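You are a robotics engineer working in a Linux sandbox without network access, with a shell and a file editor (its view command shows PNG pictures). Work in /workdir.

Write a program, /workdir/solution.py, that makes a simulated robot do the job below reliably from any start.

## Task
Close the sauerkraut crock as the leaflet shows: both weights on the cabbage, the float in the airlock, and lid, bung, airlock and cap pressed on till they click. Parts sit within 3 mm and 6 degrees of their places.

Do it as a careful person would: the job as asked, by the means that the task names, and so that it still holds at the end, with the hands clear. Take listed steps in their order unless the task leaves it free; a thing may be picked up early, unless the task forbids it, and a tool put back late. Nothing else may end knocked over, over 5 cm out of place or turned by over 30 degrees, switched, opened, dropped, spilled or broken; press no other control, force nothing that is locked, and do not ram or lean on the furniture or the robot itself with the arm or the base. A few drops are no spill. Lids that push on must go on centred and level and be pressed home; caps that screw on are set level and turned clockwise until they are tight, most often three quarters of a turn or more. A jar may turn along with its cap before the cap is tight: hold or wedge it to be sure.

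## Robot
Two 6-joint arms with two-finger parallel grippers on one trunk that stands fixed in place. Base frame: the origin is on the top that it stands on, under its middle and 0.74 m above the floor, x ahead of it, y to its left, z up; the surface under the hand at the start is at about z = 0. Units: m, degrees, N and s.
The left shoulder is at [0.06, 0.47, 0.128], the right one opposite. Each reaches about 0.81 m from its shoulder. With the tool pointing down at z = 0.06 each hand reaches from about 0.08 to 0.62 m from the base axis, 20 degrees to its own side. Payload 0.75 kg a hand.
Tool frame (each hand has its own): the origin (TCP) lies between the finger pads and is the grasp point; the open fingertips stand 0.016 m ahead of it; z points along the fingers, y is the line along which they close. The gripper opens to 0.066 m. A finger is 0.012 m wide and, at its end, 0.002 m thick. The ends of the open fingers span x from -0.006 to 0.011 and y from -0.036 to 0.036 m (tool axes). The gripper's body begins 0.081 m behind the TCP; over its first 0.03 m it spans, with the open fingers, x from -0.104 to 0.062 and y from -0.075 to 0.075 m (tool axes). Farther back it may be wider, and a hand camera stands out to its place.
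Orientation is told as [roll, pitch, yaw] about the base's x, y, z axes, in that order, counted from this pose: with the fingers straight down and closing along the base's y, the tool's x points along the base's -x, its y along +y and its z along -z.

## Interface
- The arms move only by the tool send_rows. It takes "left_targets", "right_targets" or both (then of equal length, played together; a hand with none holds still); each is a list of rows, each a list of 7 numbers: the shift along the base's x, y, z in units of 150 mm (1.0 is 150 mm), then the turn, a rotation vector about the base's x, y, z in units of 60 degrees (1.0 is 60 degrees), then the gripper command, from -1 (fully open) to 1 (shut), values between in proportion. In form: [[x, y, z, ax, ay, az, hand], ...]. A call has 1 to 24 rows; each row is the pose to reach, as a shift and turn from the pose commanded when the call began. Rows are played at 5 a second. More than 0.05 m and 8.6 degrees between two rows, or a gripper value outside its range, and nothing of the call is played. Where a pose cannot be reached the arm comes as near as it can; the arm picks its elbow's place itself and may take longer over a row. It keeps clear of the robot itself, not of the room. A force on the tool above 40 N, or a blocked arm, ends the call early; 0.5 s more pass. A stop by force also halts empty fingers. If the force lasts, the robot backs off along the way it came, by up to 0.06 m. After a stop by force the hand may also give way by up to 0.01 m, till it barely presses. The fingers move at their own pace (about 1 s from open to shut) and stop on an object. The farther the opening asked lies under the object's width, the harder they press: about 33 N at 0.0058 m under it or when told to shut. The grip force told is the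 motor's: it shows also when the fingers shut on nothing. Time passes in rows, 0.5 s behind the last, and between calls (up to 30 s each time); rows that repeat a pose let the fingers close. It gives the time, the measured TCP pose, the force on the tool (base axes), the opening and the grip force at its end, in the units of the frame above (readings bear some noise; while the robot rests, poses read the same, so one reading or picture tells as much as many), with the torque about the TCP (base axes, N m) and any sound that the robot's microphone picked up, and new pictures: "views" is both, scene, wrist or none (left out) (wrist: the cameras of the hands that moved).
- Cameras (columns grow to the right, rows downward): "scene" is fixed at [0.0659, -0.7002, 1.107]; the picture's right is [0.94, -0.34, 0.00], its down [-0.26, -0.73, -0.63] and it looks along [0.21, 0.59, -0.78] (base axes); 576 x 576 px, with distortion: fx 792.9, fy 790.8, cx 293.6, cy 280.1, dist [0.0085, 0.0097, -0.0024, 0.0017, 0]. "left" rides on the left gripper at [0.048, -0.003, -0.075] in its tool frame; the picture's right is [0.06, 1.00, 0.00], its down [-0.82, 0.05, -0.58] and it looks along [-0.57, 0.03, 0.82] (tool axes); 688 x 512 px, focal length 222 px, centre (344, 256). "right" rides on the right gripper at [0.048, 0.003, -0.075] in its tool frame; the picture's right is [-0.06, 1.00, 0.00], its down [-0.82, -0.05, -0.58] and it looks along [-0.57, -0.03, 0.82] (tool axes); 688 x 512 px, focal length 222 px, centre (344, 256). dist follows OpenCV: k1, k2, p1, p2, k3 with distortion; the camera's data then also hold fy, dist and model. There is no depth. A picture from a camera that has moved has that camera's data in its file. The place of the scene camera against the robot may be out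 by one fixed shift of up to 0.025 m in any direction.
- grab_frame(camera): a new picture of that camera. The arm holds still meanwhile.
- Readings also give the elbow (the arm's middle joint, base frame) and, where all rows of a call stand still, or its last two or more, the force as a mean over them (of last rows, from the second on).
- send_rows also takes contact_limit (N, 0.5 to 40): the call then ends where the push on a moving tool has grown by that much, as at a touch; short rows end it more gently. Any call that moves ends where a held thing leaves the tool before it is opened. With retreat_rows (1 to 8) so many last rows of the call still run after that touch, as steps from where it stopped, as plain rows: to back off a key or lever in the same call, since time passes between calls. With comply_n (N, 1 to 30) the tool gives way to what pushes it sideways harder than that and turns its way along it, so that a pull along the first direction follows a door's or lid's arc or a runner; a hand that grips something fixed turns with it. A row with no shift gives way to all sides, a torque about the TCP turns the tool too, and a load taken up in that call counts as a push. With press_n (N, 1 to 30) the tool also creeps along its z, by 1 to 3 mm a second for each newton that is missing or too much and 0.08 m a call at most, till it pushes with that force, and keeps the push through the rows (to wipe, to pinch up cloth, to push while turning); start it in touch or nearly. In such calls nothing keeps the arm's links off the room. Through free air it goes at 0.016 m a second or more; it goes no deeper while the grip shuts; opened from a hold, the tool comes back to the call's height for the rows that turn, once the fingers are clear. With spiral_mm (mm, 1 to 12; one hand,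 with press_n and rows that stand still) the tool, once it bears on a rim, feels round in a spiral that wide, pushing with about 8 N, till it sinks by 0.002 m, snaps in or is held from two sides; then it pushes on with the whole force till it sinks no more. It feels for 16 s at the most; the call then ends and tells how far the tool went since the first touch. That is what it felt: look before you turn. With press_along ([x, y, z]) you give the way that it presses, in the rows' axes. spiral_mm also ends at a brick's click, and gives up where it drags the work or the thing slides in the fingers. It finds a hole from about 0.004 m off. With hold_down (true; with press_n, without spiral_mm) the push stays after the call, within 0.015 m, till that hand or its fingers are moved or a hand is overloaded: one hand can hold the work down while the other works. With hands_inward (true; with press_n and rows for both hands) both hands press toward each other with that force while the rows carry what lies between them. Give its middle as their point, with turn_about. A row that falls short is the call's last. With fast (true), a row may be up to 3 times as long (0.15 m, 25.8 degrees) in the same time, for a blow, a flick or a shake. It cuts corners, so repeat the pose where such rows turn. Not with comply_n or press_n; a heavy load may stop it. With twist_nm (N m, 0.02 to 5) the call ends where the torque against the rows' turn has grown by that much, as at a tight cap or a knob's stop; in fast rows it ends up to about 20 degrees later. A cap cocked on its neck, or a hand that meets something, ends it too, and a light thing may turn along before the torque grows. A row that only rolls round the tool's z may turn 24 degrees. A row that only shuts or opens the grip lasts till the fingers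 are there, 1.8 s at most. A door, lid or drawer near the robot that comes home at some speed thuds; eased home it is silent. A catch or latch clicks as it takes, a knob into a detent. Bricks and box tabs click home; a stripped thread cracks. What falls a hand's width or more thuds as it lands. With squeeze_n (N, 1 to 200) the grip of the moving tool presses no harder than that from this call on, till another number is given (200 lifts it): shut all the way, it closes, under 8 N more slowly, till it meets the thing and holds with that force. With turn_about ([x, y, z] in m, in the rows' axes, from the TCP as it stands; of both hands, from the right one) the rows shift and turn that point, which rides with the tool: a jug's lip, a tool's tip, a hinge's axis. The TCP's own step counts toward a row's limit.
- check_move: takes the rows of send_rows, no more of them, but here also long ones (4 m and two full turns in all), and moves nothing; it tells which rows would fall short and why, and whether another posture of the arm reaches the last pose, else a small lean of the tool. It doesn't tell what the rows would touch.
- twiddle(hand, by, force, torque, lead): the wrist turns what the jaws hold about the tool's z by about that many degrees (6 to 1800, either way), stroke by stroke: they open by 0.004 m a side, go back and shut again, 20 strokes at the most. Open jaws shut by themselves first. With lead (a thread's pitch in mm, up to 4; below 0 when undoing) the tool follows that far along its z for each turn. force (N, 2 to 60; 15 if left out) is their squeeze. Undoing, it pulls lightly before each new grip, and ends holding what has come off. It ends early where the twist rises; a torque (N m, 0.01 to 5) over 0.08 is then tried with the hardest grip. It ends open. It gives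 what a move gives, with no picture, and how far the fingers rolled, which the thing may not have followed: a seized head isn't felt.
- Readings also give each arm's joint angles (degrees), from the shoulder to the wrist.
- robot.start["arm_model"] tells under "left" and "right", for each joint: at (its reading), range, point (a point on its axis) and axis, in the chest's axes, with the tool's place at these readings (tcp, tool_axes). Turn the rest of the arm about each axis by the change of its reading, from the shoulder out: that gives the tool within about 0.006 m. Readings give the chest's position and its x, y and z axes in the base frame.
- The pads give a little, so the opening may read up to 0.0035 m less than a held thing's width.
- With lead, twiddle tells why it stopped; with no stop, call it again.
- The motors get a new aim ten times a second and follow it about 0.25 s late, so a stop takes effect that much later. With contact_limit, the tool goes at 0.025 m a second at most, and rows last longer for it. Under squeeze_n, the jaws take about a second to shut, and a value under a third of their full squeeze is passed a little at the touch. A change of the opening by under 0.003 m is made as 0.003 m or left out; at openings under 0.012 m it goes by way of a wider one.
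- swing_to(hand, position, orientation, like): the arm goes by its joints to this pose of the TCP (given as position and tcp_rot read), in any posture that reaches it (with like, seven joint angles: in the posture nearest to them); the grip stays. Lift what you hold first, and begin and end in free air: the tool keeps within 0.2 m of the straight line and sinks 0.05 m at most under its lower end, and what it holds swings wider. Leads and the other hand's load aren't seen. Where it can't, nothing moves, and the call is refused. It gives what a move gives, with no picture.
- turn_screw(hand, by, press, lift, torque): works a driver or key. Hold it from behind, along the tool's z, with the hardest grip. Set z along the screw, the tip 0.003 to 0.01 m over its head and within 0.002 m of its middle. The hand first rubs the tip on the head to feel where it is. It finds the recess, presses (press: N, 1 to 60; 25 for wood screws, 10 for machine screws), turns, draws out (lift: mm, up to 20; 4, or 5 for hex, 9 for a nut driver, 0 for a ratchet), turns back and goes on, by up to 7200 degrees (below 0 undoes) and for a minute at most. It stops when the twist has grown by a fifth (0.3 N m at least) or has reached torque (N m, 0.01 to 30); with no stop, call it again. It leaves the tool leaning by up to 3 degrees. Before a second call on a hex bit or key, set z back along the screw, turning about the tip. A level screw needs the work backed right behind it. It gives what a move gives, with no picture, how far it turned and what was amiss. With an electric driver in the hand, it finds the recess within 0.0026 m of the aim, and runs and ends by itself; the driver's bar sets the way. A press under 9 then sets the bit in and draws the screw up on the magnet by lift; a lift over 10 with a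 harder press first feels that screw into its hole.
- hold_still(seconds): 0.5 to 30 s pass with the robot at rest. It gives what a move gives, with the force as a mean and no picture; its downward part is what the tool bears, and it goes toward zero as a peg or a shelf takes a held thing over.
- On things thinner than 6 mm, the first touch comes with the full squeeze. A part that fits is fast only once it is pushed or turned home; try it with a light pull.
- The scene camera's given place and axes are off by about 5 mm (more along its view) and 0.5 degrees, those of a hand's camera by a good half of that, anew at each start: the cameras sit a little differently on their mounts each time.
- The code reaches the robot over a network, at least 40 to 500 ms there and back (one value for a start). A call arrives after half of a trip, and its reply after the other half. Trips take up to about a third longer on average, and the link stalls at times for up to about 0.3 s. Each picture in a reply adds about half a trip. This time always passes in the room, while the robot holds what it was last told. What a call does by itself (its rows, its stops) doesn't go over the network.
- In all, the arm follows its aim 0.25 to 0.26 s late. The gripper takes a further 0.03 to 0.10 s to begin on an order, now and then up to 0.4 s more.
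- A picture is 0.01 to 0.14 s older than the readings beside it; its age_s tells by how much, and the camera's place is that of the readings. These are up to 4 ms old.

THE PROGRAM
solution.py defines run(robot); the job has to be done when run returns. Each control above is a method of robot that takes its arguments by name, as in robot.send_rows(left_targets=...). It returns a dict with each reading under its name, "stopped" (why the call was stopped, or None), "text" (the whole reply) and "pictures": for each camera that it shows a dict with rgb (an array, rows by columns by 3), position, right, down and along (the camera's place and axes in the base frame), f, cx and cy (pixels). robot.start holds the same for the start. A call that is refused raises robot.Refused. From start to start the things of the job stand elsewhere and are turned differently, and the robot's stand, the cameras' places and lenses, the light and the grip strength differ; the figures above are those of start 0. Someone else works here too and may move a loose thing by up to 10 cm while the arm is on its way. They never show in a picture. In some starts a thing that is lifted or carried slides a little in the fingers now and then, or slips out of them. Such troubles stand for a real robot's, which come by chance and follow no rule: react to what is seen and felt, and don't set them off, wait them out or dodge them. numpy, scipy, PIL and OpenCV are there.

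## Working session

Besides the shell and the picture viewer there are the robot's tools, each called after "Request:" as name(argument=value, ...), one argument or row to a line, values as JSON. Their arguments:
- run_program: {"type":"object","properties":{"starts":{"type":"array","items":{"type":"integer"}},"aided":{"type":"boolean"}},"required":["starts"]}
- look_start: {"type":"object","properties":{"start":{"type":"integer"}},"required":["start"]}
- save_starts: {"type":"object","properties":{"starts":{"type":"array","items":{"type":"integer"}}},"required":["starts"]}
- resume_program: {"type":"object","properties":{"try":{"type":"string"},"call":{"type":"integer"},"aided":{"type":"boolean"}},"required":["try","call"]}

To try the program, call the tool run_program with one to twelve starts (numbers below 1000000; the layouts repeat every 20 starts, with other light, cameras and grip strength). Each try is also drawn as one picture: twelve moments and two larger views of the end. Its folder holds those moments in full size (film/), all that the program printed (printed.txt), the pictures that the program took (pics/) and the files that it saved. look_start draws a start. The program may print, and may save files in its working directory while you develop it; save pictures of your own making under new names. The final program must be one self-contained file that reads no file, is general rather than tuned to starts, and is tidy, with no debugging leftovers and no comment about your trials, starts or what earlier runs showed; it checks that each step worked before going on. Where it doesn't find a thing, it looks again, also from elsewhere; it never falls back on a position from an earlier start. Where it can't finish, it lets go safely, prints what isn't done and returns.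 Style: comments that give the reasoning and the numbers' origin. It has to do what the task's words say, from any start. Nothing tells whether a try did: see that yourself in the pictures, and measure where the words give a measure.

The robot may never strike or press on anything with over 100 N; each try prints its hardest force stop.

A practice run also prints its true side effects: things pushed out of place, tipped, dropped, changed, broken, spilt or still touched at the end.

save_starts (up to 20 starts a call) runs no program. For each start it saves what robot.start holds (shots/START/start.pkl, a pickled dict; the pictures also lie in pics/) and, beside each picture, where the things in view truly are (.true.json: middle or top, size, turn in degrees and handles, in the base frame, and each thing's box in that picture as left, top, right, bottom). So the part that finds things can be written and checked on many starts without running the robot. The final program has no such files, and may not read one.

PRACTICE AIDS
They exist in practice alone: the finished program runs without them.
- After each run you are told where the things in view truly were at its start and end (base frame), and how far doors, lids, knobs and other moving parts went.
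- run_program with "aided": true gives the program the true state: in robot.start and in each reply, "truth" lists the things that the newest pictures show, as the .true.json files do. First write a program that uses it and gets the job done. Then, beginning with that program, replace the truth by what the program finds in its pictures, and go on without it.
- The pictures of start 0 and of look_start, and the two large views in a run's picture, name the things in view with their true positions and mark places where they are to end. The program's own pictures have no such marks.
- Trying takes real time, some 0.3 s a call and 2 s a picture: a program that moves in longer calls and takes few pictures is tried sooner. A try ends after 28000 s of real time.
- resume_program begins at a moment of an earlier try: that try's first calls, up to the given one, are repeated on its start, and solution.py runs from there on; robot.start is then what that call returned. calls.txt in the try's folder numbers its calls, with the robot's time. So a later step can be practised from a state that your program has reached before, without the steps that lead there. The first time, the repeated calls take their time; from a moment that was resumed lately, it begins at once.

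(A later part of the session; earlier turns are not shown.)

```bash
cd /workdir/dev; cat src/40_world.py src/50_arm.py
```

```text
# ---------------------------------------------------------------------------
# What is known of the room.  The readings are off by degrees, mostly through
# fixed zero errors of the joints, so these errors and the parts' places are
# solved for together, from all sightings at once.
# ---------------------------------------------------------------------------
# Spreads of an arm's unknowns: six joint zeros, the camera's seat, the shoulder's place.
ARM_SPREAD = np.r_[np.array([0.6, 0.6, 0.6, 3, 3, 3]) * DEG, [1.5 * MM] * 3, [0.4 * DEG] * 3, [2 * MM] * 3]
UNKNOWNS = {"left": np.arange(15), "right": np.arange(15, 30)}
# What that model leaves unexplained in a sighting.
SIGHTING_FLOOR = np.diag(np.repeat([0.3 * MM, 0.1 * DEG], 3) ** 2)
# How far a part may be from where it was found or put: (shifts, turns) along the base's axes.
FOUND = ((0.03, 0.03, 0.3 * MM), (0.2 * DEG, 0.2 * DEG, 20 * DEG))
NUDGED = ((4 * MM, 4 * MM, 0.3 * MM), (0.2 * DEG, 0.2 * DEG, 5 * DEG))
ASKEW = ((4 * MM, 4 * MM, 6 * MM), (6 * DEG, 6 * DEG, 6 * DEG))
# Share of a model's edge points that have to lie on edges of the picture.
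GOOD_SUPPORT = 0.6
CELL = 0.01
TABLE = np.stack(np.meshgrid(np.arange(-0.1, 0.9, CELL), np.arange(-0.75, 0.75, CELL), [0.0], indexing="ij"), -1)[:, :, 0]


def convincing(result):
    return result is not None and result.seen > 12 and result.support > GOOD_SUPPORT


class Part:
    """A thing of the job, with the sightings of it since it last moved."""

    def __init__(self, shape, pose, spread):
        self.shape = shape
        self.restart(pose, spread)

    def restart(self, pose, spread):
        self.pose = self.anchor = pose
        self.level = spread is not ASKEW  # whether it is known to lie flat
        self.prior = belief(pose, shift(self.middle), *spread)
        self.sightings = []

    @property
    def middle(self):
        return carry(self.pose, self.shape.middle)


class World:
    def __init__(self):
        self.parts = []
        self.past = []  # earlier places of parts, whose sightings still calibrate the arms
        self.errors = np.zeros(30)
        self.covariance = np.diag(np.tile(ARM_SPREAD, 2) ** 2)
        self.seat = dict(CAMERA_MOUNT)  # each camera against its own fingers
        self.seat_support = dict.fromkeys(SIDES, 0.0)
        self.tints = {side: [] for side in SIDES}
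        self.bare = np.zeros(TABLE.shape[:2], bool)
        self.watched = self.bare.copy()
        self.room = np.ones(self.bare.shape)

    def flange(self, side, q):
        errors = self.errors[UNKNOWNS[side]]
        return shift(errors[12:]) @ forward(side, q + errors[:6])

    def camera(self, side, q):
        return self.flange(side, q) @ from_twist(self.errors[UNKNOWNS[side]][6:12]) @ self.seat[side]

    def tool(self, side, q):
        """Where the fingers' frame truly is at these readings."""
        return self.camera(side, q) @ inv(self.seat[side])

    def joints(self, side, tool):
        """The readings at which the fingers' frame is at these poses, and the arm's span there."""
        errors = self.errors[UNKNOWNS[side]]
        q, span = inverse(side, shift(-errors[12:]) @ tool @ inv(from_twist(errors[6:12])), FULL_REACH - 0.009)
        return q - errors[:6], span

    def balls(self, side, q, gap):
        return arm_balls(side, q + self.errors[UNKNOWNS[side]][:6], gap)

    def levers(self, side, q, pose):
        """How each of the arm's unknowns moves what it sees at this pose, in that pose's axes."""
        point, flange = pose[..., :3, 3], self.flange(side, q)
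        axes = flange[..., :3, :3]
        swung = np.cross(axes, (point - flange[..., :3, 3])[..., None], axis=-2)
        joints = jacobian(side, q + self.errors[UNKNOWNS[side]][:6], point)
        shifts = np.concatenate([joints[..., :3, :], axes, swung, np.eye(3) + 0 * axes], -1)
        turns = np.concatenate([joints[..., 3:, :], 0 * axes, axes, 0 * axes], -1)
        back = np.swapaxes(pose[..., :3, :3], -1, -2)
        return np.concatenate([back @ shifts, back @ turns], -2)

    def solve(self):
        """Least squares over all sightings, with less and less weight on those that disagree."""
        parts = self.parts + self.past
        own = 30 + np.arange(6 * len(parts)).reshape(-1, 6)
        for tolerance in (1e5, 1e3, 100, 25, 25):
            normal = np.zeros((30 + own.size,) * 2)
            gradient = np.r_[self.errors / np.tile(ARM_SPREAD, 2) ** 2, np.zeros(own.size)]
            normal[:30, :30] = np.diag(np.tile(ARM_SPREAD, 2) ** -2)
            for part, index in zip(parts, own):
                normal[np.ix_(index, index)] = part.prior
                gradient[index] = part.prior @ to_twist(inv(part.anchor) @ part.pose)
            for side in SIDES:
                records = [(index, part.pose, *sighting[1:]) for part, index in zip(parts, own)
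                           for sighting in part.sightings if sighting[0] == side]
                if not records:
                    continue
                index, pose, q, seen, weight = map(np.array, zip(*records))
                miss = to_twist(inv(pose) @ self.camera(side, q) @ seen)
                weight = weight / (1 + np.einsum("ni,nij,nj->n", miss, weight, miss) / tolerance)[:, None, None]
                rows = np.zeros((len(miss), 6, len(gradient)))
                rows[:, :, UNKNOWNS[side]] = self.levers(side, q, pose)
                rows[np.arange(len(miss))[:, None], np.arange(6), index] = -1
                weighted = (weight @ rows).reshape(-1, len(gradient))
                normal += rows.reshape(weighted.shape).T @ weighted
                gradient += weighted.T @ miss.ravel()
            self.covariance = inv(normal)
            step = -self.covariance @ gradient
            self.errors += step[:30]
            for part, index in zip(parts, own):
                part.pose = part.pose @ from_twist(step[index])

    def doubt(self, side, q, part):
        """Covariance of where the part should appear to this camera, in the part's axes."""
        index = np.r_[UNKNOWNS[side], 30 + 6 * self.parts.index(part) + np.arange(6)]
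        rows = np.c_[self.levers(side, q, part.pose), -np.eye(6)]
        return rows @ self.covariance[np.ix_(index, index)] @ rows.T

    def add(self, part):
        self.parts.append(part)
        self.solve()
        return part

    def remove(self, part):
        """The part is in a hand now, or gone."""
        if len(part.sightings) > 1:
            self.past.append(copy.copy(part))
        self.parts.remove(part)
        self.solve()

    def move(self, part, pose, spread):
        self.remove(part)
        part.restart(pose, spread)
        self.add(part)

    def record(self, view, part, result):
        weight = np.linalg.solve(np.eye(6) + result.information @ SIGHTING_FLOOR, result.information)
        part.sightings.append((view.side, view.q, inv(view.pose) @ result.unbiased, weight))

    def aim(self, view):
        view.pose, view.tool = self.camera(view.side, view.q), self.tool(view.side, view.q)
        if self.tints[view.side]:
            view.tint = np.median(self.tints[view.side], axis=0)

    def find_fingers(self, view):
        """Seat the camera against the open fingers; it may be off by up to 9 mm, most along its view."""
        self.aim(view)
        guesses = view.pose @ inv(CAMERA_MOUNT[view.side]) @ shift(
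            np.array(list(itertools.product((-4, 0, 4), (-4, 0, 4), (-7, -2, 2, 7)))) * MM)
        results = [fit(view, Fingers(view.gap), guess, belief(guess, guess, 4 * MM, 0.3 * DEG), None, slide=8)
                   for guess in guesses]
        best = max(filter(None, results), key=lambda result: result.support, default=None)
        if best and best.support > max(0.8, self.seat_support[view.side]):
            self.seat[view.side], self.seat_support[view.side] = inv(best.pose) @ view.pose, best.support
        self.aim(view)

    def learn_tint(self, view):
        """The table's colour: the commonest one in the space that the arms work in."""
        pixels, depth = view.project(TABLE[20:65, 25:125].reshape(-1, 3))
        pixels = pixels[(depth > 0) & ~view.sample(view.masked, pixels, True)]
        shades = view.shades[tuple(np.rint(pixels).astype(int).T[::-1])]
        if len(shades) > 300:
            tint = np.median(shades, axis=0)
            for _ in range(4):
                tint = np.average(shades, 0, np.exp(-norm((shades - tint) / [0.03, 0.05, 0.4], axis=1) ** 2) + 1e-9)
            self.tints[view.side].append(tint)

    def things(self, view, but=None):
        """All that may hide a part in this view, as (shape, pose)."""
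        return [(part.shape, part.pose) for part in self.parts if part is not but] + view.carried

    def track(self, view, part, spread=None):
        """Fit a part where it is believed to be, or within a further spread of that; None if it isn't there."""
        doubt = self.doubt(view.side, view.q, part) + 6 * SIGHTING_FLOOR
        if spread:
            doubt += inv(belief(part.pose, shift(part.middle), *spread))
        slide = 2.5 * np.sqrt(np.linalg.eigvalsh(doubt[:3, :3])[-1]) * view.focal / norm(part.middle - view.pose[:3, 3])
        # The float shows through the airlock's wall.
        others = view.carried if part.shape is FLOAT and part.middle[2] > RIM else self.things(view, but=part)
        near = fit(view, part.shape, part.pose, inv(doubt), others, 3)
        far = fit(view, part.shape, part.pose, inv(doubt), others, min(slide, 25)) if slide > 5 else None
        # A shadow's border can pass for an edge, so a fit farther off has to be clearly better.
        if convincing(far) and not (convincing(near) and near.support > far.support - 0.05):
            return far
        return near if convincing(near) else None

    def update(self, view, parts):
        """Record those of the parts that show where they are believed to be, and return their fits."""
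        results = {part: self.track(view, part) for part in parts}
        for part, result in results.items():
            if result:
                self.record(view, part, result)
        self.solve()
        self.aim(view)
        return results

    def check_stem(self, views, part):
        """But for its stem a lying airlock looks the same either way round.  Returns whether it had to be turned."""
        barrel = shift(Z * CUP.tubes[0, 2:].mean())
        turned = part.pose @ barrel @ turn(0, np.pi) @ inv(barrel)
        wrong = sum(stem_evidence(view, turned) - stem_evidence(view, part.pose) for view in views) > 3
        if wrong:
            part.restart(turned, NUDGED)
            self.solve()
        return wrong

    def discover(self, views, shape, rests, askew=False):
        """Places where these views show such a part, other than the known ones; the best attested first.

        Each is a list of (merit, view, Fit), again the best first."""
        finds = []
        for view in views:
            self.aim(view)
            tilt = np.sqrt(np.trace(self.covariance[np.ix_(*[UNKNOWNS[view.side][3:5]] * 2)]))
            slack = (0.012, 12 * DEG) if askew else (2 * MM + 0.2 * tilt, 0.5 * DEG + tilt)
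            results = detect(view, shape, rests, self.things(view), slack)
            finds += [(merit, view, result) for merit, result in results]
        places = []
        for find in sorted(finds, key=lambda each: -each[0]):
            middle = carry(find[2].pose, shape.middle)
            if any(part.shape.distance(carry(inv(part.pose), middle)) < -3 * MM
                   or (part.shape is shape and norm(part.middle - middle) < 0.025) for part in self.parts):
                continue
            for place in places:
                if norm(carry(place[0][2].pose, shape.middle) - middle) < 0.02 + 0.4 * shape.radius:
                    place.append(find)
                    break
            else:
                places.append([find])
        # A merit of 2 is a perfect match; look-alikes get about 1.3.
        return sorted(places, key=lambda place: -sum(max(merit - 1.3, 0.01) ** 2 for merit, _, _ in place))

    def map_table(self, view):
        """Note which cells show bare table.  room is the distance to the nearest that never did."""
        pixels, depth = view.project(TABLE)
        covered = view.masked.copy()
        for shape, pose in self.things(view):
            covered |= view.silhouette(shape.pieces, pose)
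        covered = cv2.dilate(covered.astype(np.uint8), np.ones((9, 9))) > 0
        # Closing the mask takes out the grain and the joints between the planks.
        table = cv2.morphologyEx(view.coloured("table").astype(np.uint8), cv2.MORPH_CLOSE, np.ones((5, 5)))
        table = cv2.morphologyEx(table, cv2.MORPH_OPEN, np.ones((9, 9))) > 0
        watched = (depth > 0.05) & ~view.sample(covered, pixels, True)
        self.watched |= watched
        self.bare |= watched & view.sample(table, pixels, False)
        taken = ndimage.binary_opening(self.watched & ~self.bare, np.ones((2, 2)))
        if taken.any():
            self.room = (ndimage.distance_transform_edt(~taken) - ndimage.distance_transform_edt(taken)) * CELL

    def room_at(self, points):
        index = np.moveaxis((points - TABLE[0, 0])[..., :2] / CELL, -1, 0)
        return ndimage.map_coordinates(self.room, index, order=1, mode="nearest")


# ---------------------------------------------------------------------------
# Moving.
# ---------------------------------------------------------------------------
class Setback(Exception):
    """A step went wrong in a way that another attempt may mend."""


# Friction lets each joint rest this far behind its aim (measured from the readings
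# after moves either way).  Leading the aim by as much lands the tool where it is wanted.
DEAD_BAND = np.array([0.28, 0.42, 0.48, 0.06, 0.06, 0.06]) * DEG
# The longest row: a little under the interface's 0.05 m and 8.6 degrees.
ROW = np.array([0.042, 7.2 * DEG])
ROW_UNITS = np.repeat([0.15, 60 * DEG], 3)
# The robot leaves its motors' aims alone for changes under about a millimetre;
# a brief roll of the wrist makes it work them out afresh.
FLICK = np.eye(6)[5] * 1.5 * DEG
# N m for each radian that a joint is held back from its aim, from the torque readings under a push.
STIFFNESS = np.array([60, 230, 250, 22, 80, 12])
FULL_SQUEEZE = 200  # the interface's number for no limit


def length_of(twist):
    """How far a twist shifts, and how far it turns."""
    return np.stack([norm(twist[..., :3], axis=-1), norm(twist[..., 3:], axis=-1)], -1)


def densely(path, step):
    """Joint angles along straight legs through the path, at most a step apart."""
    legs = [np.linspace(start, end, 2 + int(abs(end - start).max() / step))[1:] for start, end in zip(path, path[1:])]
    return np.vstack([path[0], *legs])


class Arm:
    def __init__(self, robot, world, side):
        self.robot, self.world, self.side = robot, world, side
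        self.offsets = []  # of the camera's reading from the tool's, which has a small fixed error
        self.read(robot.start)
        self.aim = self.q  # the joint angles that the motors are aiming at
        self.grip = -1.0
        self.load = None  # the part in the fingers
        self.in_hand = None  # its pose in the tool frame
        self.clicks = 0

    def read(self, reply):
        turned = Rotation.from_euler("xyz", reply[self.side + "_tcp_rot"], degrees=True).as_matrix()
        self.reading = axes_pose(turned, reply[self.side + "_position"]) @ TOOL_DOWN
        offset = np.median(self.offsets, axis=0) if self.offsets else np.zeros(6)
        self.q = inverse(self.side, nudged(self.reading, offset))[0]
        self.gap = reply[self.side + "_finger_gap"]
        self.force = np.array(reply[self.side + "_force"])

    @property
    def tool(self):
        return self.world.tool(self.side, self.q)

    def send(self, aims, **options):
        """Play joint aims as rows.  Returns why the robot stopped early, if it did."""
        for first in range(0, len(aims), 24):
            batch = np.array(aims[first:first + 24])
            rows = between(forward(self.side, self.aim), forward(self.side, batch)) / ROW_UNITS
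            rows = np.c_[rows, np.full(len(rows), self.grip)]
            try:
                reply = self.robot.send_rows(**{self.side + "_targets": rows.tolist()}, views="none", **options)
            except self.robot.Refused as refusal:
                raise Setback(f"a move of the {self.side} arm was refused: {refusal}") from refusal
            self.read(reply)
            self.clicks += "snap" in reply["text"] or "click" in reply["text"]
            stopped = reply["stopped"] or ("out of reach" in reply["text"] and "out of reach")
            # After a stop the robot counts from where the tool is.
            self.aim = self.q if stopped else batch[-1]
            if stopped:
                return stopped
        return None

    def follow(self, path, pace=1.0, rest=1):
        """Move along a path of joint angles, easing in and out, at this share of the top speed."""
        path = densely([self.q, *path], 0.25 * DEG)
        leads = [np.clip(self.aim - self.q, -DEAD_BAND, DEAD_BAND)]
        for step in np.diff(path, axis=0):
            leads.append(np.clip(leads[-1] + 5 * step, -DEAD_BAND, DEAD_BAND))
        aims = np.vstack([self.aim, (path + leads)[1:]])
        poses = forward(self.side, aims)
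        progress = np.r_[0, np.cumsum((length_of(between(poses[:-1], poses[1:])) / ROW).max(1) + 1e-9)]
        share = np.linspace(0, 1, 2 + int(1.5 * progress[-1] / pace))[1:]
        marks = np.r_[3 * share**2 - 2 * share**3, np.ones(rest)] * progress[-1]
        stopped = self.send(np.stack([np.interp(marks, progress, joint) for joint in aims.T], 1))
        if stopped:
            raise Setback(f"the {self.side} arm was stopped: {stopped}")

    def reckon_sag(self):
        """In free air, a lag beyond the dead band is sag; the next moves allow for it."""
        self.aim = self.q + np.clip(self.aim - self.q, -DEAD_BAND, DEAD_BAND)

    def line_to(self, tool):
        """Joint angles along the straight way to a pose."""
        step = between(self.tool, tool)
        shares = np.linspace(0, 1, 2 + int((length_of(step) / [0.01, 3 * DEG]).max()))[1:]
        return list(np.clip(self.world.joints(self.side, nudged(self.tool, np.outer(shares, step)))[0],
                            Q_LOW - 5 * DEG, Q_HIGH + 3 * DEG))

    def glide(self, tool, pace=0.3):
        """Move straight to a pose through free air; it lands within some millimetres."""
        self.follow(self.line_to(tool), pace)
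        if length_of(between(self.tool, tool))[0] > 0.02:
            raise Setback(f"the {self.side} hand met something on its way")
        self.reckon_sag()

    def rise(self, height):
        self.follow(self.line_to(raised(self.tool, height)), pace=0.3)
        self.reckon_sag()

    def levers(self, spot):
        return jacobian(self.side, self.q + self.world.errors[UNKNOWNS[self.side]][:6], carry(self.tool, spot))

    def lower(self, tool, spot, within=0.9 * MM, step=6 * MM):
        """Come down to a pose in short steps, with a spot of the tool frame kept right over its place.

        The three big joints stick by millimetres whenever they turn back, so they only carry
        the hand down, and the wrist, which runs freely, mends the small sideways misses.
        It ends early where the hand stays behind its aim.  Returns how high the spot still is."""
        behind, sideways = 0.0, [0, 1, 5]
        for _ in range(6 + int(length_of(between(self.tool, tool))[0] / step)):
            height = carry(self.tool, spot)[2]
            miss = between(self.tool @ shift(spot), tool @ shift(spot))
            aside = norm(miss[:2])
            if (aside < within and miss[2] > -MM) or behind > 8 * MM:
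                break
            if (aside > 6 * MM or norm(miss[3:5]) > 3 * DEG) and not behind > 3 * MM:
                self.glide(raised(tool, max(-miss[2], 0)))
                continue
            drop = 0 if aside > within + 1.5 * MM else np.clip(-miss[2], 0, step)
            change = np.linalg.solve(self.levers(spot), -drop * np.eye(6)[2])
            change[3:] += np.linalg.solve(self.levers(spot)[sideways, 3:], 0.65 * miss[sideways])
            aim = self.aim + change * min(1, 4 * DEG / abs(change).max())
            if self.send([aim + FLICK, aim, aim]):
                break
            behind = max(0, behind + drop - (height - carry(self.tool, spot)[2]))
        return carry(self.tool, spot)[2] - carry(tool, spot)[2]

    def press(self, spot, travel):
        """Push straight down at a spot, harder and harder, until something clicks.  Returns whether it did.

        Each joint's aim runs ahead by just what makes it bear its share, so the hand neither
        tips nor pushes sideways.  The push ends if the spot sinks by more than this travel."""
        clicks, start, height = self.clicks, self.aim, carry(self.tool, spot)[2]
        down = np.linalg.solve(self.levers(spot), -np.eye(6)[2])
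        per_newton = -self.levers(spot)[2] / STIFFNESS
        stopped, sunk = None, 0.0
        for force in np.arange(5, 60, 4):
            aim = start + sunk * down + force * per_newton
            stopped = self.send([(self.aim + aim) / 2, aim, aim])
            sunk = np.clip(height - carry(self.tool, spot)[2], sunk, sunk + 6 * MM)
            if stopped or self.clicks > clicks or sunk > travel:
                break
        if not stopped:
            self.send(np.linspace(self.aim, start + sunk * down, 6)[1:])
        return self.clicks > clicks

    def set_gap(self, gap, squeeze=FULL_SQUEEZE):
        """Open or shut the fingers to this gap; at 0 they grip with the squeeze given."""
        self.grip = float(np.clip(1 - 2 * gap / OPEN_GAP, -1, 1))
        self.send([self.aim] * 5, squeeze_n=squeeze)
```

```bash
cd /workdir/dev; cat src/60_plan.py
```

```text
# ---------------------------------------------------------------------------
# Planning: which hand takes a part how, and by which way it gets there.
# ---------------------------------------------------------------------------
# The spot on the pads that bears on a part, and how far the pads' corners reach beyond it.
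PAD = FINGER_MIDDLE + Z * 0.012
PAD_AHEAD, PAD_ASIDE = FINGER_TIP - PAD[2], 5.5 * MM
# For each part: the width that is gripped, the height down to which the fingertips may
# go (2 to 3 mm above what lies below them), the gap to come with, and the squeeze in N.
# The rubber and the thin plastic are held lightly, so that they keep their shape.
Hold = namedtuple("Hold", "width lowest opening squeeze")
HOLDS = {WEIGHT: Hold(12 * MM, 17.5 * MM, 36 * MM, FULL_SQUEEZE),
         LID: Hold(46 * MM, 22.5 * MM, OPEN_GAP, FULL_SQUEEZE),
         BUNG: Hold(36 * MM, 16 * MM, 60 * MM, 9), CUP: Hold(37 * MM, 46 * MM, 60 * MM, 14),
         FLOAT: Hold(23 * MM, 27 * MM, 50 * MM, 12), CAP: Hold(44 * MM, 3 * MM, OPEN_GAP, 14)}
SPINS = turn(2, np.arange(-180, 180, 10) * DEG)
HOVER = 0.05
RELEASE = 0.01  # how much wider than the part the fingers open to let it go
# The arms' stands reach this far to the sides; beyond them there may be a wall.
SIDE_ROOM = 0.6
# The mast between the arms, as (x, y, z, radius).
MAST = np.array([(-0.2 * z, 0, z, 0.05) for z in np.arange(0, 0.5, 0.04)])
FINGER_BALLS, HAND_BALLS = 12, len(hand_balls(0))

Plan = namedtuple("Plan", "cost part arm grasp goal")


def spins_of(shape):
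    return SPINS if shape.round else np.eye(4)[None]


def grasps_for(shape):
    """Tool poses in the part's frame, at every lean about the line on which the fingers close."""
    leans = (np.arange(-50, 51, 10) if shape in (WEIGHT, LID) else np.arange(-180, 180, 7.5)) * DEG
    heights = HOLDS[shape].lowest + PAD_AHEAD * abs(np.cos(leans)) + PAD_ASIDE * abs(np.sin(leans))
    poses = aimed(np.outer(heights, Z) + shape.middle * Y, 0, leans) @ shift(-PAD)
    if shape.round:
        return poses
    return np.vstack([poses, shift(shape.middle) @ turn(2, np.pi) @ shift(-shape.middle) @ poses])


GRASPS = {shape: grasps_for(shape) for shape in LOOSE}


class Planner:
    def __init__(self, world, arms):
        self.world, self.arms = world, arms
        self.shunned = []  # tool poses at which something went wrong

    def other(self, arm):
        return self.arms[1 - self.arms.index(arm)]

    def parked(self, arm):
        """Out at the arm's own side, high enough to be over everything, looking across the table."""
        out = np.sign(SHOULDER[arm.side][1])
        return self.world.joints(arm.side, aimed([0.32, out * 0.45, 0.29], -out * 70 * DEG, 0))[0]

    def room_for(self, points, but=()):
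        """Distance from points to the table and to all that stands on it.

        What stands on the unknown patches is taken to be 3 cm high at their edge and to
        rise from there as steeply as the leaflet does."""
        aside = self.world.room_at(points)
        room = np.minimum(points[..., 2], np.maximum(aside, (points[..., 2] - 0.03 + 2 * aside) / np.sqrt(5)))
        for part in self.world.parts:
            if part not in but:
                room = np.minimum(room, part.shape.distance(carry(inv(part.pose), points)))
        return room

    def clearance(self, arm, q, gap, other_q, but=()):
        """The least room around the arm.  All but the fingers' ends count as 5 mm thicker."""
        centres, radii = self.world.balls(arm.side, q, gap)
        radii = radii + 5 * MM * (np.arange(len(radii)) >= FINGER_BALLS)
        room = SIDE_ROOM + 5 * MM - abs(centres[..., 1])
        room[..., :HAND_BALLS] = np.minimum(room[..., :HAND_BALLS], self.room_for(centres[..., :HAND_BALLS, :], but))
        others, sizes = self.world.balls(self.other(arm).side, other_q, OPEN_GAP)
        for centre, size in zip(np.vstack([others[FINGER_BALLS:], MAST[:, :3]]), np.r_[sizes[FINGER_BALLS:], MAST[:, 3]]):
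            room = np.minimum(room, norm(centres - centre, axis=-1) - size)
        return (room - radii).min(-1)

    def effort(self, arm, tools, gap, but=()):
        """How awkward it is to come down to these tool poses; infinite where it can't be done."""
        q, span = self.world.joints(arm.side, np.stack([tools, raised(tools, HOVER)]))
        spare = np.minimum(q - Q_LOW, Q_HIGH - q).min((0, -1))
        stretch = FULL_REACH - span.max(0)
        # Jaws that aren't level would meet a lying part one before the other.
        askew, lean = tools[..., 2, 1], lean_of(tools @ TOOL_DOWN)
        possible = (spare > 0) & (stretch > 0.01) & (abs(askew) < 0.3) & (lean < 100 * DEG)
        room = np.full(possible.shape, -1.0)
        room[possible] = self.clearance(arm, q[:, possible], gap, self.parked(self.other(arm)), but).min(0)
        # The forearm's roll is the softest joint, so the tool should lean in the arm's plane.
        cost = (0.02 / np.maximum(stretch, 0.01) + np.exp(-spare / (5 * DEG)) + 3 * np.sin(q[0, ..., 3]) ** 2
                + 0.05 * q[0, ..., 5] ** 2 + lean**2 + 200 * askew**2 + 3 * np.exp(-np.maximum(room, 0) / 0.004))
        for tool in self.shunned:
            near = norm(tools[..., :3, 3] - tool[:3, 3], axis=-1) < 0.08
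            cost = cost + 2 * near * np.exp(-norm(tools[..., :3, :3] - tool[:3, :3], axis=(-2, -1)) ** 2 / 0.4)
        return np.where(room > 0, cost, np.inf)

    def efforts(self, part, pose, gap):
        """The effort for each arm, each turn about a round part's axis and each grasp, with the part at a pose."""
        tools = pose @ spins_of(part.shape)[:, None] @ GRASPS[part.shape]
        return np.array([self.effort(arm, tools, gap, [part]) for arm in self.arms])

    def plans(self, part, goals):
        """For each goal, the best plan to take the part there."""
        hold, plans = HOLDS[part.shape], []
        taking = self.efforts(part, part.pose, hold.opening)
        for goal in goals:
            costs = taking.min(1) + self.efforts(part, goal, hold.width + RELEASE).min(1)
            arm, grasp = np.unravel_index(costs.argmin(), costs.shape)
            spin = spins_of(part.shape)[taking[arm, :, grasp].argmin()]
            plans.append(Plan(costs.min(), part, self.arms[arm], spin @ GRASPS[part.shape][grasp], goal))
        return plans

    def spare_places(self, part):
        """Poses in which the part could be laid on bare table, with room for the fingers around it."""
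        spots = TABLE[::7, ::7][self.world.bare[::7, ::7]]
        spots = spots[(spots[:, 0] > 0.15) & (spots[:, 0] < 0.55) & (abs(spots[:, 1]) < 0.45)]
        room = self.world.room_at(spots)
        for other in self.world.parts:
            if other is not part:
                room = np.minimum(room, norm((spots - other.middle)[:, :2], axis=1) - other.shape.radius)
        spots = spots[np.argsort(-room)[:max(3, np.count_nonzero(room > max(part.shape.radius, 0.04) + 0.04))]][:24]
        rests = RESTS[part.shape][:1] + [rest for rest in RESTS[part.shape][1:] if lies(rest) and upturned(part.pose)]
        return np.array([shift(spot) @ spin @ rest for rest in rests for spot in spots
                         for spin in (SPINS[::4] if lies(rest) or not part.shape.round else SPINS[:1])])

    def relay(self, part, goals):
        """The plan to lay the part where it is best taken anew, for one of the goals; its cost is that of both ways."""
        hold, places = HOLDS[part.shape], self.spare_places(part)
        taking = self.efforts(part, part.pose, hold.opening).min(1)
        putting = np.min([self.efforts(part, goal, hold.width + RELEASE).min(1) for goal in goals], axis=0)
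        stopping = np.array([self.efforts(part, place, hold.opening).min(1) for place in places])
        costs = (taking + stopping).min((1, 2)) + (stopping + putting).min((1, 2))
        return self.plans(part, [places[costs.argmin()]])[0]._replace(cost=costs.min())

    def route(self, arm, end):
        """Joint angles for a way up, across and down: the lowest with room to spare."""
        ends = np.array([arm.q, end])
        tools = self.world.tool(arm.side, ends)
        far = norm(tools[0, :3, 3] - tools[1, :3, 3]) > 0.08
        best = None
        for height in ([] if far else [0.0]) + [0.17, 0.21, 0.25, 0.29, 0.33]:
            tops = shift(np.outer(np.maximum(height - tools[:, 2, 3], 0), Z)) @ tools
            path = [ends[0], *np.clip(self.world.joints(arm.side, tops)[0], Q_LOW, Q_HIGH), ends[1]]
            q = densely(path, 2 * DEG)
            room = self.clearance(arm, q, arm.gap, self.other(arm).q)
            along = self.world.tool(arm.side, q)
            if arm.load:
                outline = carry(along @ arm.in_hand, np.vstack(arm.load.shape.pieces)[::3])
                room = np.minimum(room, self.room_for(outline).min(-1))
            # Near its ends the way can't have more room than they have.
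            gone = norm(along[:, None, :3, 3] - tools[:, :3, 3], axis=-1)
            shortfall = (np.minimum(0.03, (room[[0, -1]] + 0.25 * gone).min(1)) - room).max()
            if best is None or shortfall < best[0] - 2 * MM:
                best = shortfall, room.min(), path
            if shortfall < 3 * MM:
                break
        return best[2][1:]
```

```bash
cd /workdir/dev; cat src/70_job.py; cat w_log.py
```

```text
# ---------------------------------------------------------------------------
# The job.
# ---------------------------------------------------------------------------
# The leaflet's order.  For each part: the height of the mouth that it goes into, the heights of
# its lower end when the fingers let go and when it is in place, and whether it has to click.
# The heights follow from the parts' sizes.  The fingers don't fit into the airlock, so they
# let the float go with their tips 2 mm over its rim.
Step = namedtuple("Step", "shape mouth release seat clicks")
STEPS = [Step(shape, mouth * MM, release * MM, seat * MM, clicks) for shape, mouth, release, seat, clicks in [
    (WEIGHT, 135, 98, 98, False), (WEIGHT, 135, 98, 98, False), (LID, 135, 127, 127, True),
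    (BUNG, 163, 149, 149, True), (CUP, 175, 153, 153, True), (FLOAT, 230, 205, 189, False),
    (CAP, 230, 217, 217, True)]]
LID_STEP, LID_TOP = STEPS[2], 147 * MM
# Poses of the left hand for a look round, as (x, y, z, heading, lean); the right hand's
# are their mirror images.  They cover the table and turn every wrist joint.
SURVEY = [(0.25, 0.22, 0.28, -15, 12), (0.38, 0.2, 0.27, -125, 0), (0.22, 0.1, 0.28, 35, -10),
          (0.36, 0.22, 0.27, 110, 8), (0.34, 0.3, 0.28, -95, 20)]
# A plan that costs more than this has the arm at a limit or the hand close to something.
AWKWARD = 10
ATTEMPTS = 9


class Missing(Setback):
    """A part isn't where it was."""

    def __init__(self, part):
        super().__init__(f"the {part.shape.name} isn't where it was")
        self.part = part


class Job:
    def __init__(self, robot):
        self.robot = robot
        self.world = World()
        self.arms = [Arm(robot, self.world, side) for side in SIDES]
        self.planner = Planner(self.world, self.arms)
        self.crock = Part(CROCK, shift(0.35 * X), FOUND)  # its shape grows by all that has clicked onto it
        self.fitted = []  # the parts of the steps that are done
        self.last_seen = {}  # where to begin looking for a shape that is missing

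    # -- looking ------------------------------------------------------------

    def view_of(self, arm, picture):
        view = View(arm.side, picture, arm.gap)
        arm.q = view.q
        arm.offsets.append(between(arm.reading, view.read_tool))
        if self.world.seat_support[arm.side] < 0.95 and arm.grip == -1 and not arm.load:
            self.world.find_fingers(view)
        self.world.aim(view)
        other = self.planner.other(arm)
        view.mask_robot(*self.world.balls(other.side, other.q, other.gap))
        view.carried = [(each.load.shape, each.tool @ each.in_hand) for each in self.arms if each.load]
        return view

    def picture(self, arm):
        return self.view_of(arm, self.robot.grab_frame(camera=arm.side)["pictures"][arm.side])

    def pictures_from(self, arm, poses):
        views = []
        for pose in poses:
            pose = raised(pose, 0.03 if arm.load else 0.0)
            while self.planner.room_for(pose[None, :3, 3])[0] < HOVER:
                pose = raised(pose, 0.01)
            self.go_to(arm, pose)
            views.append(self.picture(arm))
        return views

    def look_round(self, arm):
        """Pictures of the whole table; the arm ends parked."""
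        out = np.sign(SHOULDER[arm.side][1])
        views = self.pictures_from(arm, [aimed([x, out * y, z], out * heading * DEG, lean * DEG)
                                         for x, y, z, heading, lean in SURVEY])
        self.park(arm)
        return views + [self.picture(arm)]

    def look_over(self, arm, place):
        """Pictures of a place and its surroundings, with the fingers hiding a different side in each."""
        way = (place - SHOULDER[arm.side])[:2]
        position = np.r_[SHOULDER[arm.side][:2] + way * np.clip(norm(way), 0.25, 0.44) / norm(way), 0.28]
        pose = aimed(position, np.arctan2(way[1], way[0]), np.clip(2 * (norm(way) - 0.4), 0, 0.5))
        return self.pictures_from(arm, pose @ turn(2, np.array([-50, 50]) * DEG))

    def survey(self):
        """Find the parts, calibrate both arms on them and map the rest of the table."""
        world = self.world
        views = [self.view_of(arm, self.robot.start["pictures"][arm.side]) for arm in self.arms]
        for arm in self.arms:
            self.park(arm)
        for arm in self.arms:
            views += self.look_round(arm)
        for view in views:
            world.learn_tint(view)
        # The big parts come first: with the arms calibrated on them the small ones are told more surely.
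        for shape in (CROCK, LID, WEIGHT, WEIGHT, CAP, BUNG, FLOAT, CUP):
            for place in world.discover(views, shape, RESTS[shape][:1])[:1]:
                part = world.add(Part(shape, levelled(shape, place[0][2].pose, RESTS[shape]), FOUND))
                for _, view, result in place if shape in (CROCK, LID) else place[:1]:
                    world.record(view, part, result)
                world.solve()
                if shape is CUP:
                    world.check_stem(views, part)
        # Now that all is known roughly, each sighting is made again from a close guess.
        for view in views:
            world.aim(view)
            for part in world.parts:
                part.sightings = [sighting for sighting in part.sightings if sighting[1] is not view.q]
            world.update(view, world.parts)
        for view in views:
            world.aim(view)
            world.map_table(view)
        self.crock = next((part for part in world.parts if part.shape is CROCK), self.crock)

    def search(self, shape, rests, near):
        """Find a part afresh: around where it was last seen, then all over the table.

        It may rest in one of the given ways or, after a fall, askew on something else."""
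        world, views = self.world, []
        arms = sorted(self.arms, key=lambda arm: norm(near - SHOULDER[arm.side]) + bool(arm.load))
        for thorough, arm in itertools.product((False, True), arms):
            views += self.look_round(arm) if thorough else self.look_over(arm, near)
            finds = [(place[0][0] - 0.1 * askew, askew, place[0][2].pose) for askew in (False, True)
                     for place in world.discover(views, shape, rests, askew)[:1]]
            merit, askew, pose = max(finds, key=lambda find: find[0], default=(0, False, None))
            if merit > 1.5:
                part = world.add(Part(shape, pose, ASKEW) if askew else Part(shape, levelled(shape, pose, rests), FOUND))
                if shape is CUP and lies(part.pose):
                    world.check_stem(views, part)
                for view in views:
                    world.aim(view)
                    world.update(view, [part])
                return part
        raise Setback(f"the {shape.name} is nowhere to be seen")

    def find_crock(self):
        """Once the lid is on, the crock is known by that."""
        shape, height = (LID, LID_STEP.seat) if len(self.fitted) > 2 else (CROCK, 0.0)
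        found = self.search(shape, [raised(RESTS[shape][0], height)], self.crock.middle)
        self.world.remove(found)
        self.relocate(self.world.add(self.crock), found.pose)

    def relocate(self, part, pose):
        """Believe a part to be at a new pose.  What lies in the crock goes with it."""
        if not part.level:
            return self.world.move(part, pose, ASKEW)
        pose = levelled(part.shape, pose, [part.anchor])
        if part is self.crock:
            for inside in set(self.fitted) & set(self.world.parts):
                self.relocate(inside, shift((pose - part.pose)[:3, 3]) @ inside.pose)
        self.world.move(part, pose, NUDGED)

    def refit_load(self, arm, view):
        """See how the part lies in the fingers now: it may have slid down or swung between the pads."""
        if arm.gap < HOLDS[arm.load.shape].width / 2:
            raise Setback(f"the {arm.load.shape.name} slipped out of the fingers")
        shape, held, pad = arm.load.shape, view.tool @ arm.in_hand, view.tool @ shift(PAD)
        best = fit(view, shape, held, belief(held, pad, 0.3 * MM, 0.15 * DEG), [], 3)
        merit = best.support + 0.05 if best else 0
        for sunk, swung in itertools.product((0, 3, 7, 12), (0, -8, 8)) if merit < 0.95 else []:
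            guess = raised(pad @ turn(1, swung * DEG) @ inv(pad) @ held, -sunk * MM)
            prior = belief(guess, pad, np.array([2, 1, 2]) * MM, np.array([1, 3, 2]) * DEG)
            result = fit(view, shape, guess, prior, [], 12)
            if result and result.support - 0.003 * (sunk + abs(swung)) > merit:
                best, merit = result, result.support - 0.003 * (sunk + abs(swung))
        if merit < 0.45:
            raise Setback(f"the {shape.name} doesn't show in the fingers")
        arm.in_hand = inv(view.tool) @ best.pose
        view.carried = [(shape, best.pose)]
        return best

    def look(self, arm, *wanted):
        """Take a picture and bring everything in it up to date.  The wanted parts have to show."""
        world, view = self.world, self.picture(arm)
        if arm.load:
            self.refit_load(arm, view)
        for part in wanted:
            here, nearby = world.track(view, part), world.track(view, part, NUDGED if part.level else ASKEW)
            if nearby and nearby.support > (here.support + 0.08 if here else 0):
                self.relocate(part, nearby.pose)
        results = world.update(view, world.parts)
        for part in wanted:
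            if not results[part]:
                raise Missing(part)
        return view

    # -- moving -------------------------------------------------------------

    def travel(self, arm, q):
        arm.follow(self.planner.route(arm, q), pace=0.8 if arm.load else 1.0, rest=2)
        arm.reckon_sag()

    def go_to(self, arm, tool):
        self.park(self.planner.other(arm))
        self.travel(arm, np.clip(self.world.joints(arm.side, tool)[0], Q_LOW, Q_HIGH))

    def away(self, arm):
        return abs(arm.q - self.planner.parked(arm)).max() > 6 * DEG

    def park(self, arm):
        if self.away(arm):
            self.travel(arm, self.planner.parked(arm))

    # -- handling -----------------------------------------------------------

    def take(self, plan):
        arm, part, hold = plan.arm, plan.part, HOLDS[plan.part.shape]
        arm.set_gap(hold.opening)
        self.go_to(arm, raised(part.pose @ plan.grasp, HOVER))
        view = self.look(arm, part)
        if part.shape is CUP and lies(part.pose) and self.world.check_stem([view], part):
            raise Setback("the airlock lies the other way round")
        arm.glide(raised(part.pose @ plan.grasp, HOVER / 2))
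        self.look(arm, part)
        if arm.lower(part.pose @ plan.grasp, PAD, step=9 * MM) > 3 * MM:
            raise Setback(f"the fingers met something beside the {part.shape.name}")
        arm.set_gap(0, hold.squeeze)
        if not 0.65 * hold.width < arm.gap < hold.width + 5 * MM:
            raise Missing(part)
        # The pads draw the part to their middle, but it still stands on its floor.
        view = self.picture(arm)
        drawn = self.world.track(view, part, NUDGED if part.level else ASKEW)
        arm.load, arm.in_hand = part, inv(view.tool) @ (drawn.pose if drawn else part.pose)
        self.world.remove(part)
        arm.rise(HOVER)

    def best_goal(self, arm, goals):
        """Of these poses for the load, and their turns about its axis, the one that the arm reaches best."""
        goals = (np.asarray(goals)[:, None] @ spins_of(arm.load.shape)).reshape(-1, 4, 4)
        costs = self.planner.effort(arm, goals @ inv(arm.in_hand), arm.gap + RELEASE)
        return goals[costs.argmin()] if np.isfinite(costs.min()) else None

    def let_go(self, arm):
        """Open the fingers a little, rise clear of the part, and open them wide."""
        part, arm.load = arm.load, None
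        arm.set_gap(min(HOLDS[part.shape].width + RELEASE, OPEN_GAP))
        arm.rise(0.045)
        arm.set_gap(OPEN_GAP)

    def leave(self, arm, pose, spread):
        """Let the load go, and see that it has come to rest at about this pose."""
        part = arm.load
        part.restart(pose, spread)
        self.world.add(part)
        self.let_go(arm)
        self.look(arm, part)

    def set_aside(self, arm, places):
        shape, goal = arm.load.shape, self.best_goal(arm, places)
        if goal is None:
            raise Setback(f"there is no place to lay the {shape.name} down")
        self.go_to(arm, raised(goal, 0.03) @ inv(arm.in_hand))
        self.look(arm)
        arm.lower(goal @ inv(arm.in_hand), carry(arm.in_hand, shape.middle), within=3 * MM, step=8 * MM)
        self.leave(arm, levelled(shape, arm.tool @ arm.in_hand, RESTS[shape]), NUDGED)

    # -- the leaflet's steps --------------------------------------------------

    def on_axis(self, height):
        return shift(carry(self.crock.pose, Z * height))

    def goals_for(self, step):
        """The poses in which to let the part go.  The first weight may be turned any way; the second faces it."""
        if step.shape is not WEIGHT:
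            return [self.on_axis(step.release)]
        if self.fitted:
            return [self.on_axis(step.release) @ turn(2, yaw_of(self.fitted[0].pose) + np.pi)]
        return self.on_axis(step.release) @ SPINS

    def loose(self, shape):
        return [part for part in self.world.parts if part.shape is shape and part not in self.fitted]

    def sits(self, part, step):
        """Whether a part lies in its place: within the task's 3 mm and 6 degrees, less a margin."""
        facing = step.shape is WEIGHT and self.fitted and part is not self.fitted[0]
        yaw = yaw_of(self.fitted[0].pose) + np.pi if facing else yaw_of(part.pose)
        miss = between(part.pose @ shift(part.shape.middle),
                       self.on_axis(step.seat) @ turn(2, yaw) @ shift(part.shape.middle))
        return (length_of(miss) < [2.6 * MM, 5 * DEG]).all()

    def plan_for(self, step):
        goals, parts = self.goals_for(step), self.loose(step.shape)
        # One that lies amiss in the crock is in the way of the other.
        parts = [part for part in parts if part.middle[2] > CABBAGE][:1] or parts
        options = [self.planner.plans(part, goals) for part in parts]
        if len(options) == 2:
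            # The turn of the first weight has to suit the second too.
            costs = np.minimum([[plan.cost for plan in plans] for plans in options], 2 * AWKWARD)
            totals = 1.01 * costs + np.roll(costs[::-1], len(goals) // 2, axis=1)
            return sum(options, [])[totals.argmin()]
        return min(options[0], key=lambda plan: plan.cost)

    def insert(self, arm, step, yaw):
        """Bring the load over its seat, lower it in and, if it is a push fit, press it home."""
        part, clicks = arm.load, arm.clicks

        def over(height, inset=0.0):
            return self.on_axis(height) @ turn(2, yaw) @ shift(-Y * inset) @ inv(arm.in_hand)

        # A weight passes the rim a little towards the crock's middle, where it has room to spare.
        inset = 2 * MM if step.shape is WEIGHT else 0
        wanted = [self.crock]
        if step.shape is LID:
            # The lid hides the crock once it is over it, so the last look at the crock is from beside it.
            hover = over(step.mouth + 0.04)
            self.go_to(arm, shift(0.16 * hover[:3, 1] * np.sign(hover[:3, 1] @ (arm.tool - hover)[:3, 3])) @ hover)
            self.look(arm, wanted.pop())
        self.go_to(arm, over(step.mouth + 0.03, inset))
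        self.look(arm, *wanted)
        arm.lower(over(step.mouth + 6 * MM, inset), arm.in_hand[:3, 3], step=9 * MM)
        self.look(arm, *wanted)
        if step.shape is WEIGHT:
            arm.lower(over(step.mouth - 0.012, inset), arm.in_hand[:3, 3])
        short = arm.lower(over(step.release), arm.in_hand[:3, 3])
        if step.release + short > step.mouth - 3 * MM or (short > 3 * MM and not step.clicks):
            raise Setback(f"the {step.shape.name} caught on an edge")
        if step.clicks and arm.clicks == clicks:
            arm.set_gap(0)
            arm.press(PAD, short + 8 * MM)
        if step.clicks and arm.clicks > clicks:
            self.fasten(part, step)
            self.let_go(arm)
            self.look(arm, self.crock)
        else:
            self.leave(arm, self.on_axis(step.seat) @ turn(2, yaw), ASKEW if step.clicks else NUDGED)
            if step.clicks:
                raise Setback(f"the {step.shape.name} didn't click")

    def fasten(self, part, step):
        """A part that has clicked is one with the crock from now on, and what it covers can be forgotten."""
        self.world.remove(self.crock)
        for covered in set(self.fitted) & set(self.world.parts):
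            self.world.remove(covered)
        self.crock.shape = self.crock.shape.topped(part.shape, step.seat)
        self.crock.restart(levelled(self.crock.shape, self.crock.pose, [np.eye(4)]), NUDGED)
        self.world.add(self.crock)
        self.fitted.append(part)

    def attempt(self, step):
        """One go at a step, from whatever state things are in."""
        if self.crock not in self.world.parts:
            self.find_crock()
        arm = next((arm for arm in self.arms if arm.load), None)
        if arm:
            goals = self.goals_for(step)
        else:
            while len(self.loose(step.shape)) < STEPS[len(self.fitted):].count(step):
                floor = step.seat if step.shape in (WEIGHT, LID) else LID_TOP
                rests = RESTS[step.shape] + [raised(rest, floor) for rest in RESTS[step.shape]]
                rests.append(raised(resting(step.shape, UPRIGHT), step.seat))
                self.search(step.shape, rests, self.last_seen.get(step.shape, self.crock.middle))
            for part in self.loose(step.shape):
                if not step.clicks and self.sits(part, step):
                    return self.fitted.append(part)
            plan = self.plan_for(step)
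            relay = self.planner.relay(plan.part, self.goals_for(step)) if plan.cost > AWKWARD else plan
            if not np.isfinite(min(plan.cost, relay.cost)):
                raise Setback(f"neither hand can take the {step.shape.name} to its place")
            if relay.cost < plan.cost:
                self.take(relay)
                self.look(relay.arm)
                return self.set_aside(relay.arm, [relay.goal])
            self.take(plan)
            arm, goals = plan.arm, [plan.goal] if step.shape is WEIGHT and not self.fitted else self.goals_for(step)
        self.look(arm)
        goal = self.best_goal(arm, goals)
        if goal is None:
            return self.set_aside(arm, self.planner.spare_places(arm.load))
        self.insert(arm, step, yaw_of(goal))

    def recover(self, setback):
        """Note what is missing, and get the hands clear of what went wrong."""
        if isinstance(setback, Missing):
            self.last_seen[setback.part.shape] = setback.part.middle
            self.world.remove(setback.part)
        for arm in filter(self.away, self.arms):
            self.planner.shunned.append(arm.tool)
            arm.send([arm.aim] * 3)
            if arm.load and arm.gap < HOLDS[arm.load.shape].width / 2:
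                self.last_seen[arm.load.shape], arm.load = arm.tool[:3, 3], None
            if not arm.load and arm.grip == 1:
                arm.set_gap(arm.gap + RELEASE)
            arm.reckon_sag()
            arm.rise(0.04)
            if not arm.load:
                arm.set_gap(OPEN_GAP)

    def work(self):
        self.survey()
        setback, attempts = None, [0] * len(STEPS)
        while len(self.fitted) < len(STEPS) and attempts[len(self.fitted)] < ATTEMPTS:
            attempts[len(self.fitted)] += 1
            try:
                if setback:
                    self.recover(setback)
                setback = None
                self.attempt(STEPS[len(self.fitted)])
            except Setback as error:
                print(error)
                setback = error
        for arm in self.arms:
            self.park(arm)


def run(robot):
    Job(robot).work()

import pickle, time, traceback, builtins, sys
_LOG=open('detail.txt','w')
def print(*a):
    builtins.print(*a,file=_LOG,flush=True)
    s=' '.join(map(str,a))
    if not s.startswith((' ','[','==','survey')): builtins.print(s[:110] if 'Traceback' not in s else s)
np.set_printoptions(precision=1,suppress=True,linewidth=200)
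NM={CROCK:'sauerkraut crock',WEIGHT:'crock weight',LID:'crock lid',BUNG:'rubber bung',CUP:'airlock cup',FLOAT:'airlock float',CAP:'airlock cap'}
def centre(shape,pose): return carry(pose,[0,.0315,.0153]) if shape is WEIGHT else carry(pose,shape.middle)
class Rec:
    def __init__(s,robot):
        s.r=robot;s.start=robot.start;s.Refused=robot.Refused;s.log=[];s.truth=[];s.last=robot.start;s.rec('start',{},robot.start)
    def rec(s,name,kw,rep):
        d={k:v for k,v in rep.items() if k!='pictures'}
        d['pictures']={c:dict(p) for c,p in rep.get('pictures',{}).items()}
        for c,p in d['pictures'].items(): p['rgb']=cv2.imencode('.png',np.ascontiguousarray(p['rgb'][...,::-1]),[cv2.IMWRITE_PNG_COMPRESSION,1])[1]
        s.log.append((name,kw,d))
        if 'time_s' in rep: s.last=rep
        if rep.get('truth') and d['pictures']:
            names={t['name'] for t in rep['truth']};s.truth=rep['truth']+[t for t in s.truth if t['name'] not in names]
        ex=[l for l in rep['text'].split('\n') if name!='grab_frame' and name!='start' and not l.startswith(('left_','right_','time_s','chest','left joints','right joints','truth','stops so far','head pan','stopped in'))]
        if ex or rep.get('stopped'): print(f'  [{len(s.log)-1}] {name}:',rep.get('stopped'),ex)
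    def __getattr__(s,name):
        def f(**kw):
            rep=getattr(s.r,name)(**kw);s.rec(name,kw,rep);return rep
        return f
    def err(s,shape,pose):
        if shape.name=='crock': shape=CROCK
        c=centre(shape,pose);T=[t for t in s.truth if t['name']==NM[shape]]
        if not T: return ''
        t=min(T,key=lambda t:norm(c-t['centre']));return f"err{(c-t['centre'])*1e3} tilt {lean_of(pose)/DEG:.1f}/{t['tilt']}"
    def save(s): pickle.dump(s.log,open('log.pkl','wb'))
def fmt(tw): return f'{tw[:3]*1e3}mm {tw[3:]/DEG}deg'
_look=Job.look
def look(self,arm,*wanted):
    before=arm.in_hand;R=self.robot
    try: return _look(self,arm,*wanted)
    finally:
        s=f'[{len(R.log)-1}] t{R.last["time_s"]:.0f} look {arm.side[0]} gap {arm.gap*1e3:.1f}'
        for p in wanted: s+=f' | {p.shape.name} {R.err(p.shape,p.pose)} sup {LAST.get(p) and round(LAST[p].support,2)}'
        if arm.load: s+=f' | held {arm.load.shape.name} {R.err(arm.load.shape,arm.tool@arm.in_hand)} sup {self._sup:.2f} slid {fmt(to_twist(inv(before)@arm.in_hand))}'
        print(s)
Job.look=look
LAST={}
_take=Job.take
def take(self,plan):
    print('== take',plan.part.shape.name,plan.arm.side,round(plan.cost,1),'lean',round(lean_of(plan.part.pose@plan.grasp@TOOL_DOWN)/DEG),'at',np.round(plan.part.middle*1e3),'to',np.round(plan.goal[:3,3]*1e3));_take(self,plan)
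Job.take=take
_sits=Job.sits
def sits(self,part,step):
    r=_sits(self,part,step)
    if part.pose[2,3]>.05: print('   sits',part.shape.name,r,fmt(between(self.on_axis(step.seat),part.pose)))
    return r
Job.sits=sits
_refit=Job.refit_load
def refit(self,arm,view):
    self._sup=0;r=_refit(self,arm,view);self._sup=r.support;return r
Job.refit_load=refit
_glide=Arm.glide
def glide(self,tool,*a,**k):
    _glide(self,tool,*a,**k)
    if norm(between(tool,self.tool)[:3])>.008: print(f'   glide miss {fmt(between(tool,self.tool))} F{self.force}')
Arm.glide=glide
_lower=Arm.lower
def lower(self,tool,spot,*a,**k):
    n=len(self.robot.log);tr=[];_s=self.send
    def send(*aa,**kk):
        r=_s(*aa,**kk);tr.append(between(tool@shift(spot),self.tool@shift(spot))[:3]*1e3);return r
    self.send=send;m0=between(tool@shift(spot),self.tool@shift(spot))
    try: r=_lower(self,tool,spot,*a,**k)
    finally: del self.send
    print(f'   lower {r*1e3:.1f} from {m0[:3]*1e3} via',*tr,f'ang {between(tool,self.tool)[3:]/DEG} F{self.force}');return r
Arm.lower=lower
_press=Arm.press
def press(self,spot,*a,**k):
    t0=self.tool@shift(spot);_s=self.send
    def send(*aa,**kk):
        r=_s(*aa,**kk);print(f'     press {fmt(between(t0,self.tool@shift(spot)))} F{self.force} gap {self.gap*1e3:.1f}');return r
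    self.send=send
    try: return _press(self,spot,*a,**k)
    finally: del self.send
Arm.press=press
def report(job):
    for p in job.world.parts: print('  ',p.shape.name,np.round(p.middle*1e3),len(p.sightings),job.robot.err(p.shape,p.pose))
    e=job.world.errors;sd=np.sqrt(np.diag(job.world.covariance))
    for s in SIDES:
        i=UNKNOWNS[s];print('  ',s,'dq',np.round(e[i][:6]/DEG,2).tolist(),'sd',np.round(sd[i][:6]/DEG,2).tolist(),'mount',fmt(e[i][6:12]),'base',e[i][12:]*1e3,round(job.world.seat_support[s],2))
STATES={}
_update=World.update
def update(self,view,parts):
    r=_update(self,view,parts);LAST.update(r)
    if hasattr(view,'call'): STATES[view.call]=dict(side=view.side,pose=view.pose,tool=view.tool,gap=view.gap,masked=np.packbits(view.masked),things=[(p.shape.name+(str(round(p.shape.height*1e3)) if p.shape.name=='crock' else ''),p.pose,r.get(p) and (r[p].support,r[p].seen)) for p in self.parts],carried=[(s.name,p) for s,p in view.carried])
    return r
World.update=update
_view_of=Job.view_of
def view_of(self,arm,picture):
    v=_view_of(self,arm,picture);v.call=(len(self.robot.log)-1,arm.side);return v
Job.view_of=view_of
_save=Rec.save
def save(s): _save(s);pickle.dump(STATES,open('states.pkl','wb'))
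Rec.save=save

_survey=Job.survey
def survey(self):
    t=time.process_time();_survey(self);print('survey cpu',round(time.process_time()-t),self.robot.last['time_s']);report(self)
Job.survey=survey
_relocate=Job.relocate
def relocate(self,part,pose):
    print('   relocate',part.shape.name,fmt(between(part.pose,pose)));_relocate(self,part,pose)
Job.relocate=relocate
_search=Job.search
def search(self,*a,**k):
    n=len(self.robot.log);p=_search(self,*a,**k);print(f'   found [{n}..{len(self.robot.log)-1}]',p.shape.name,'level' if p.level else 'askew',np.round(p.middle*1e3),self.robot.err(p.shape,p.pose));return p
Job.search=search
_run=run
def run(robot):
    R=Rec(robot)
    try:
        _run(R);print('END cpu',round(time.process_time()),'t',R.last['time_s'],'calls',len(R.log))
    except Exception: print(traceback.format_exc())
    finally: R.save()
```

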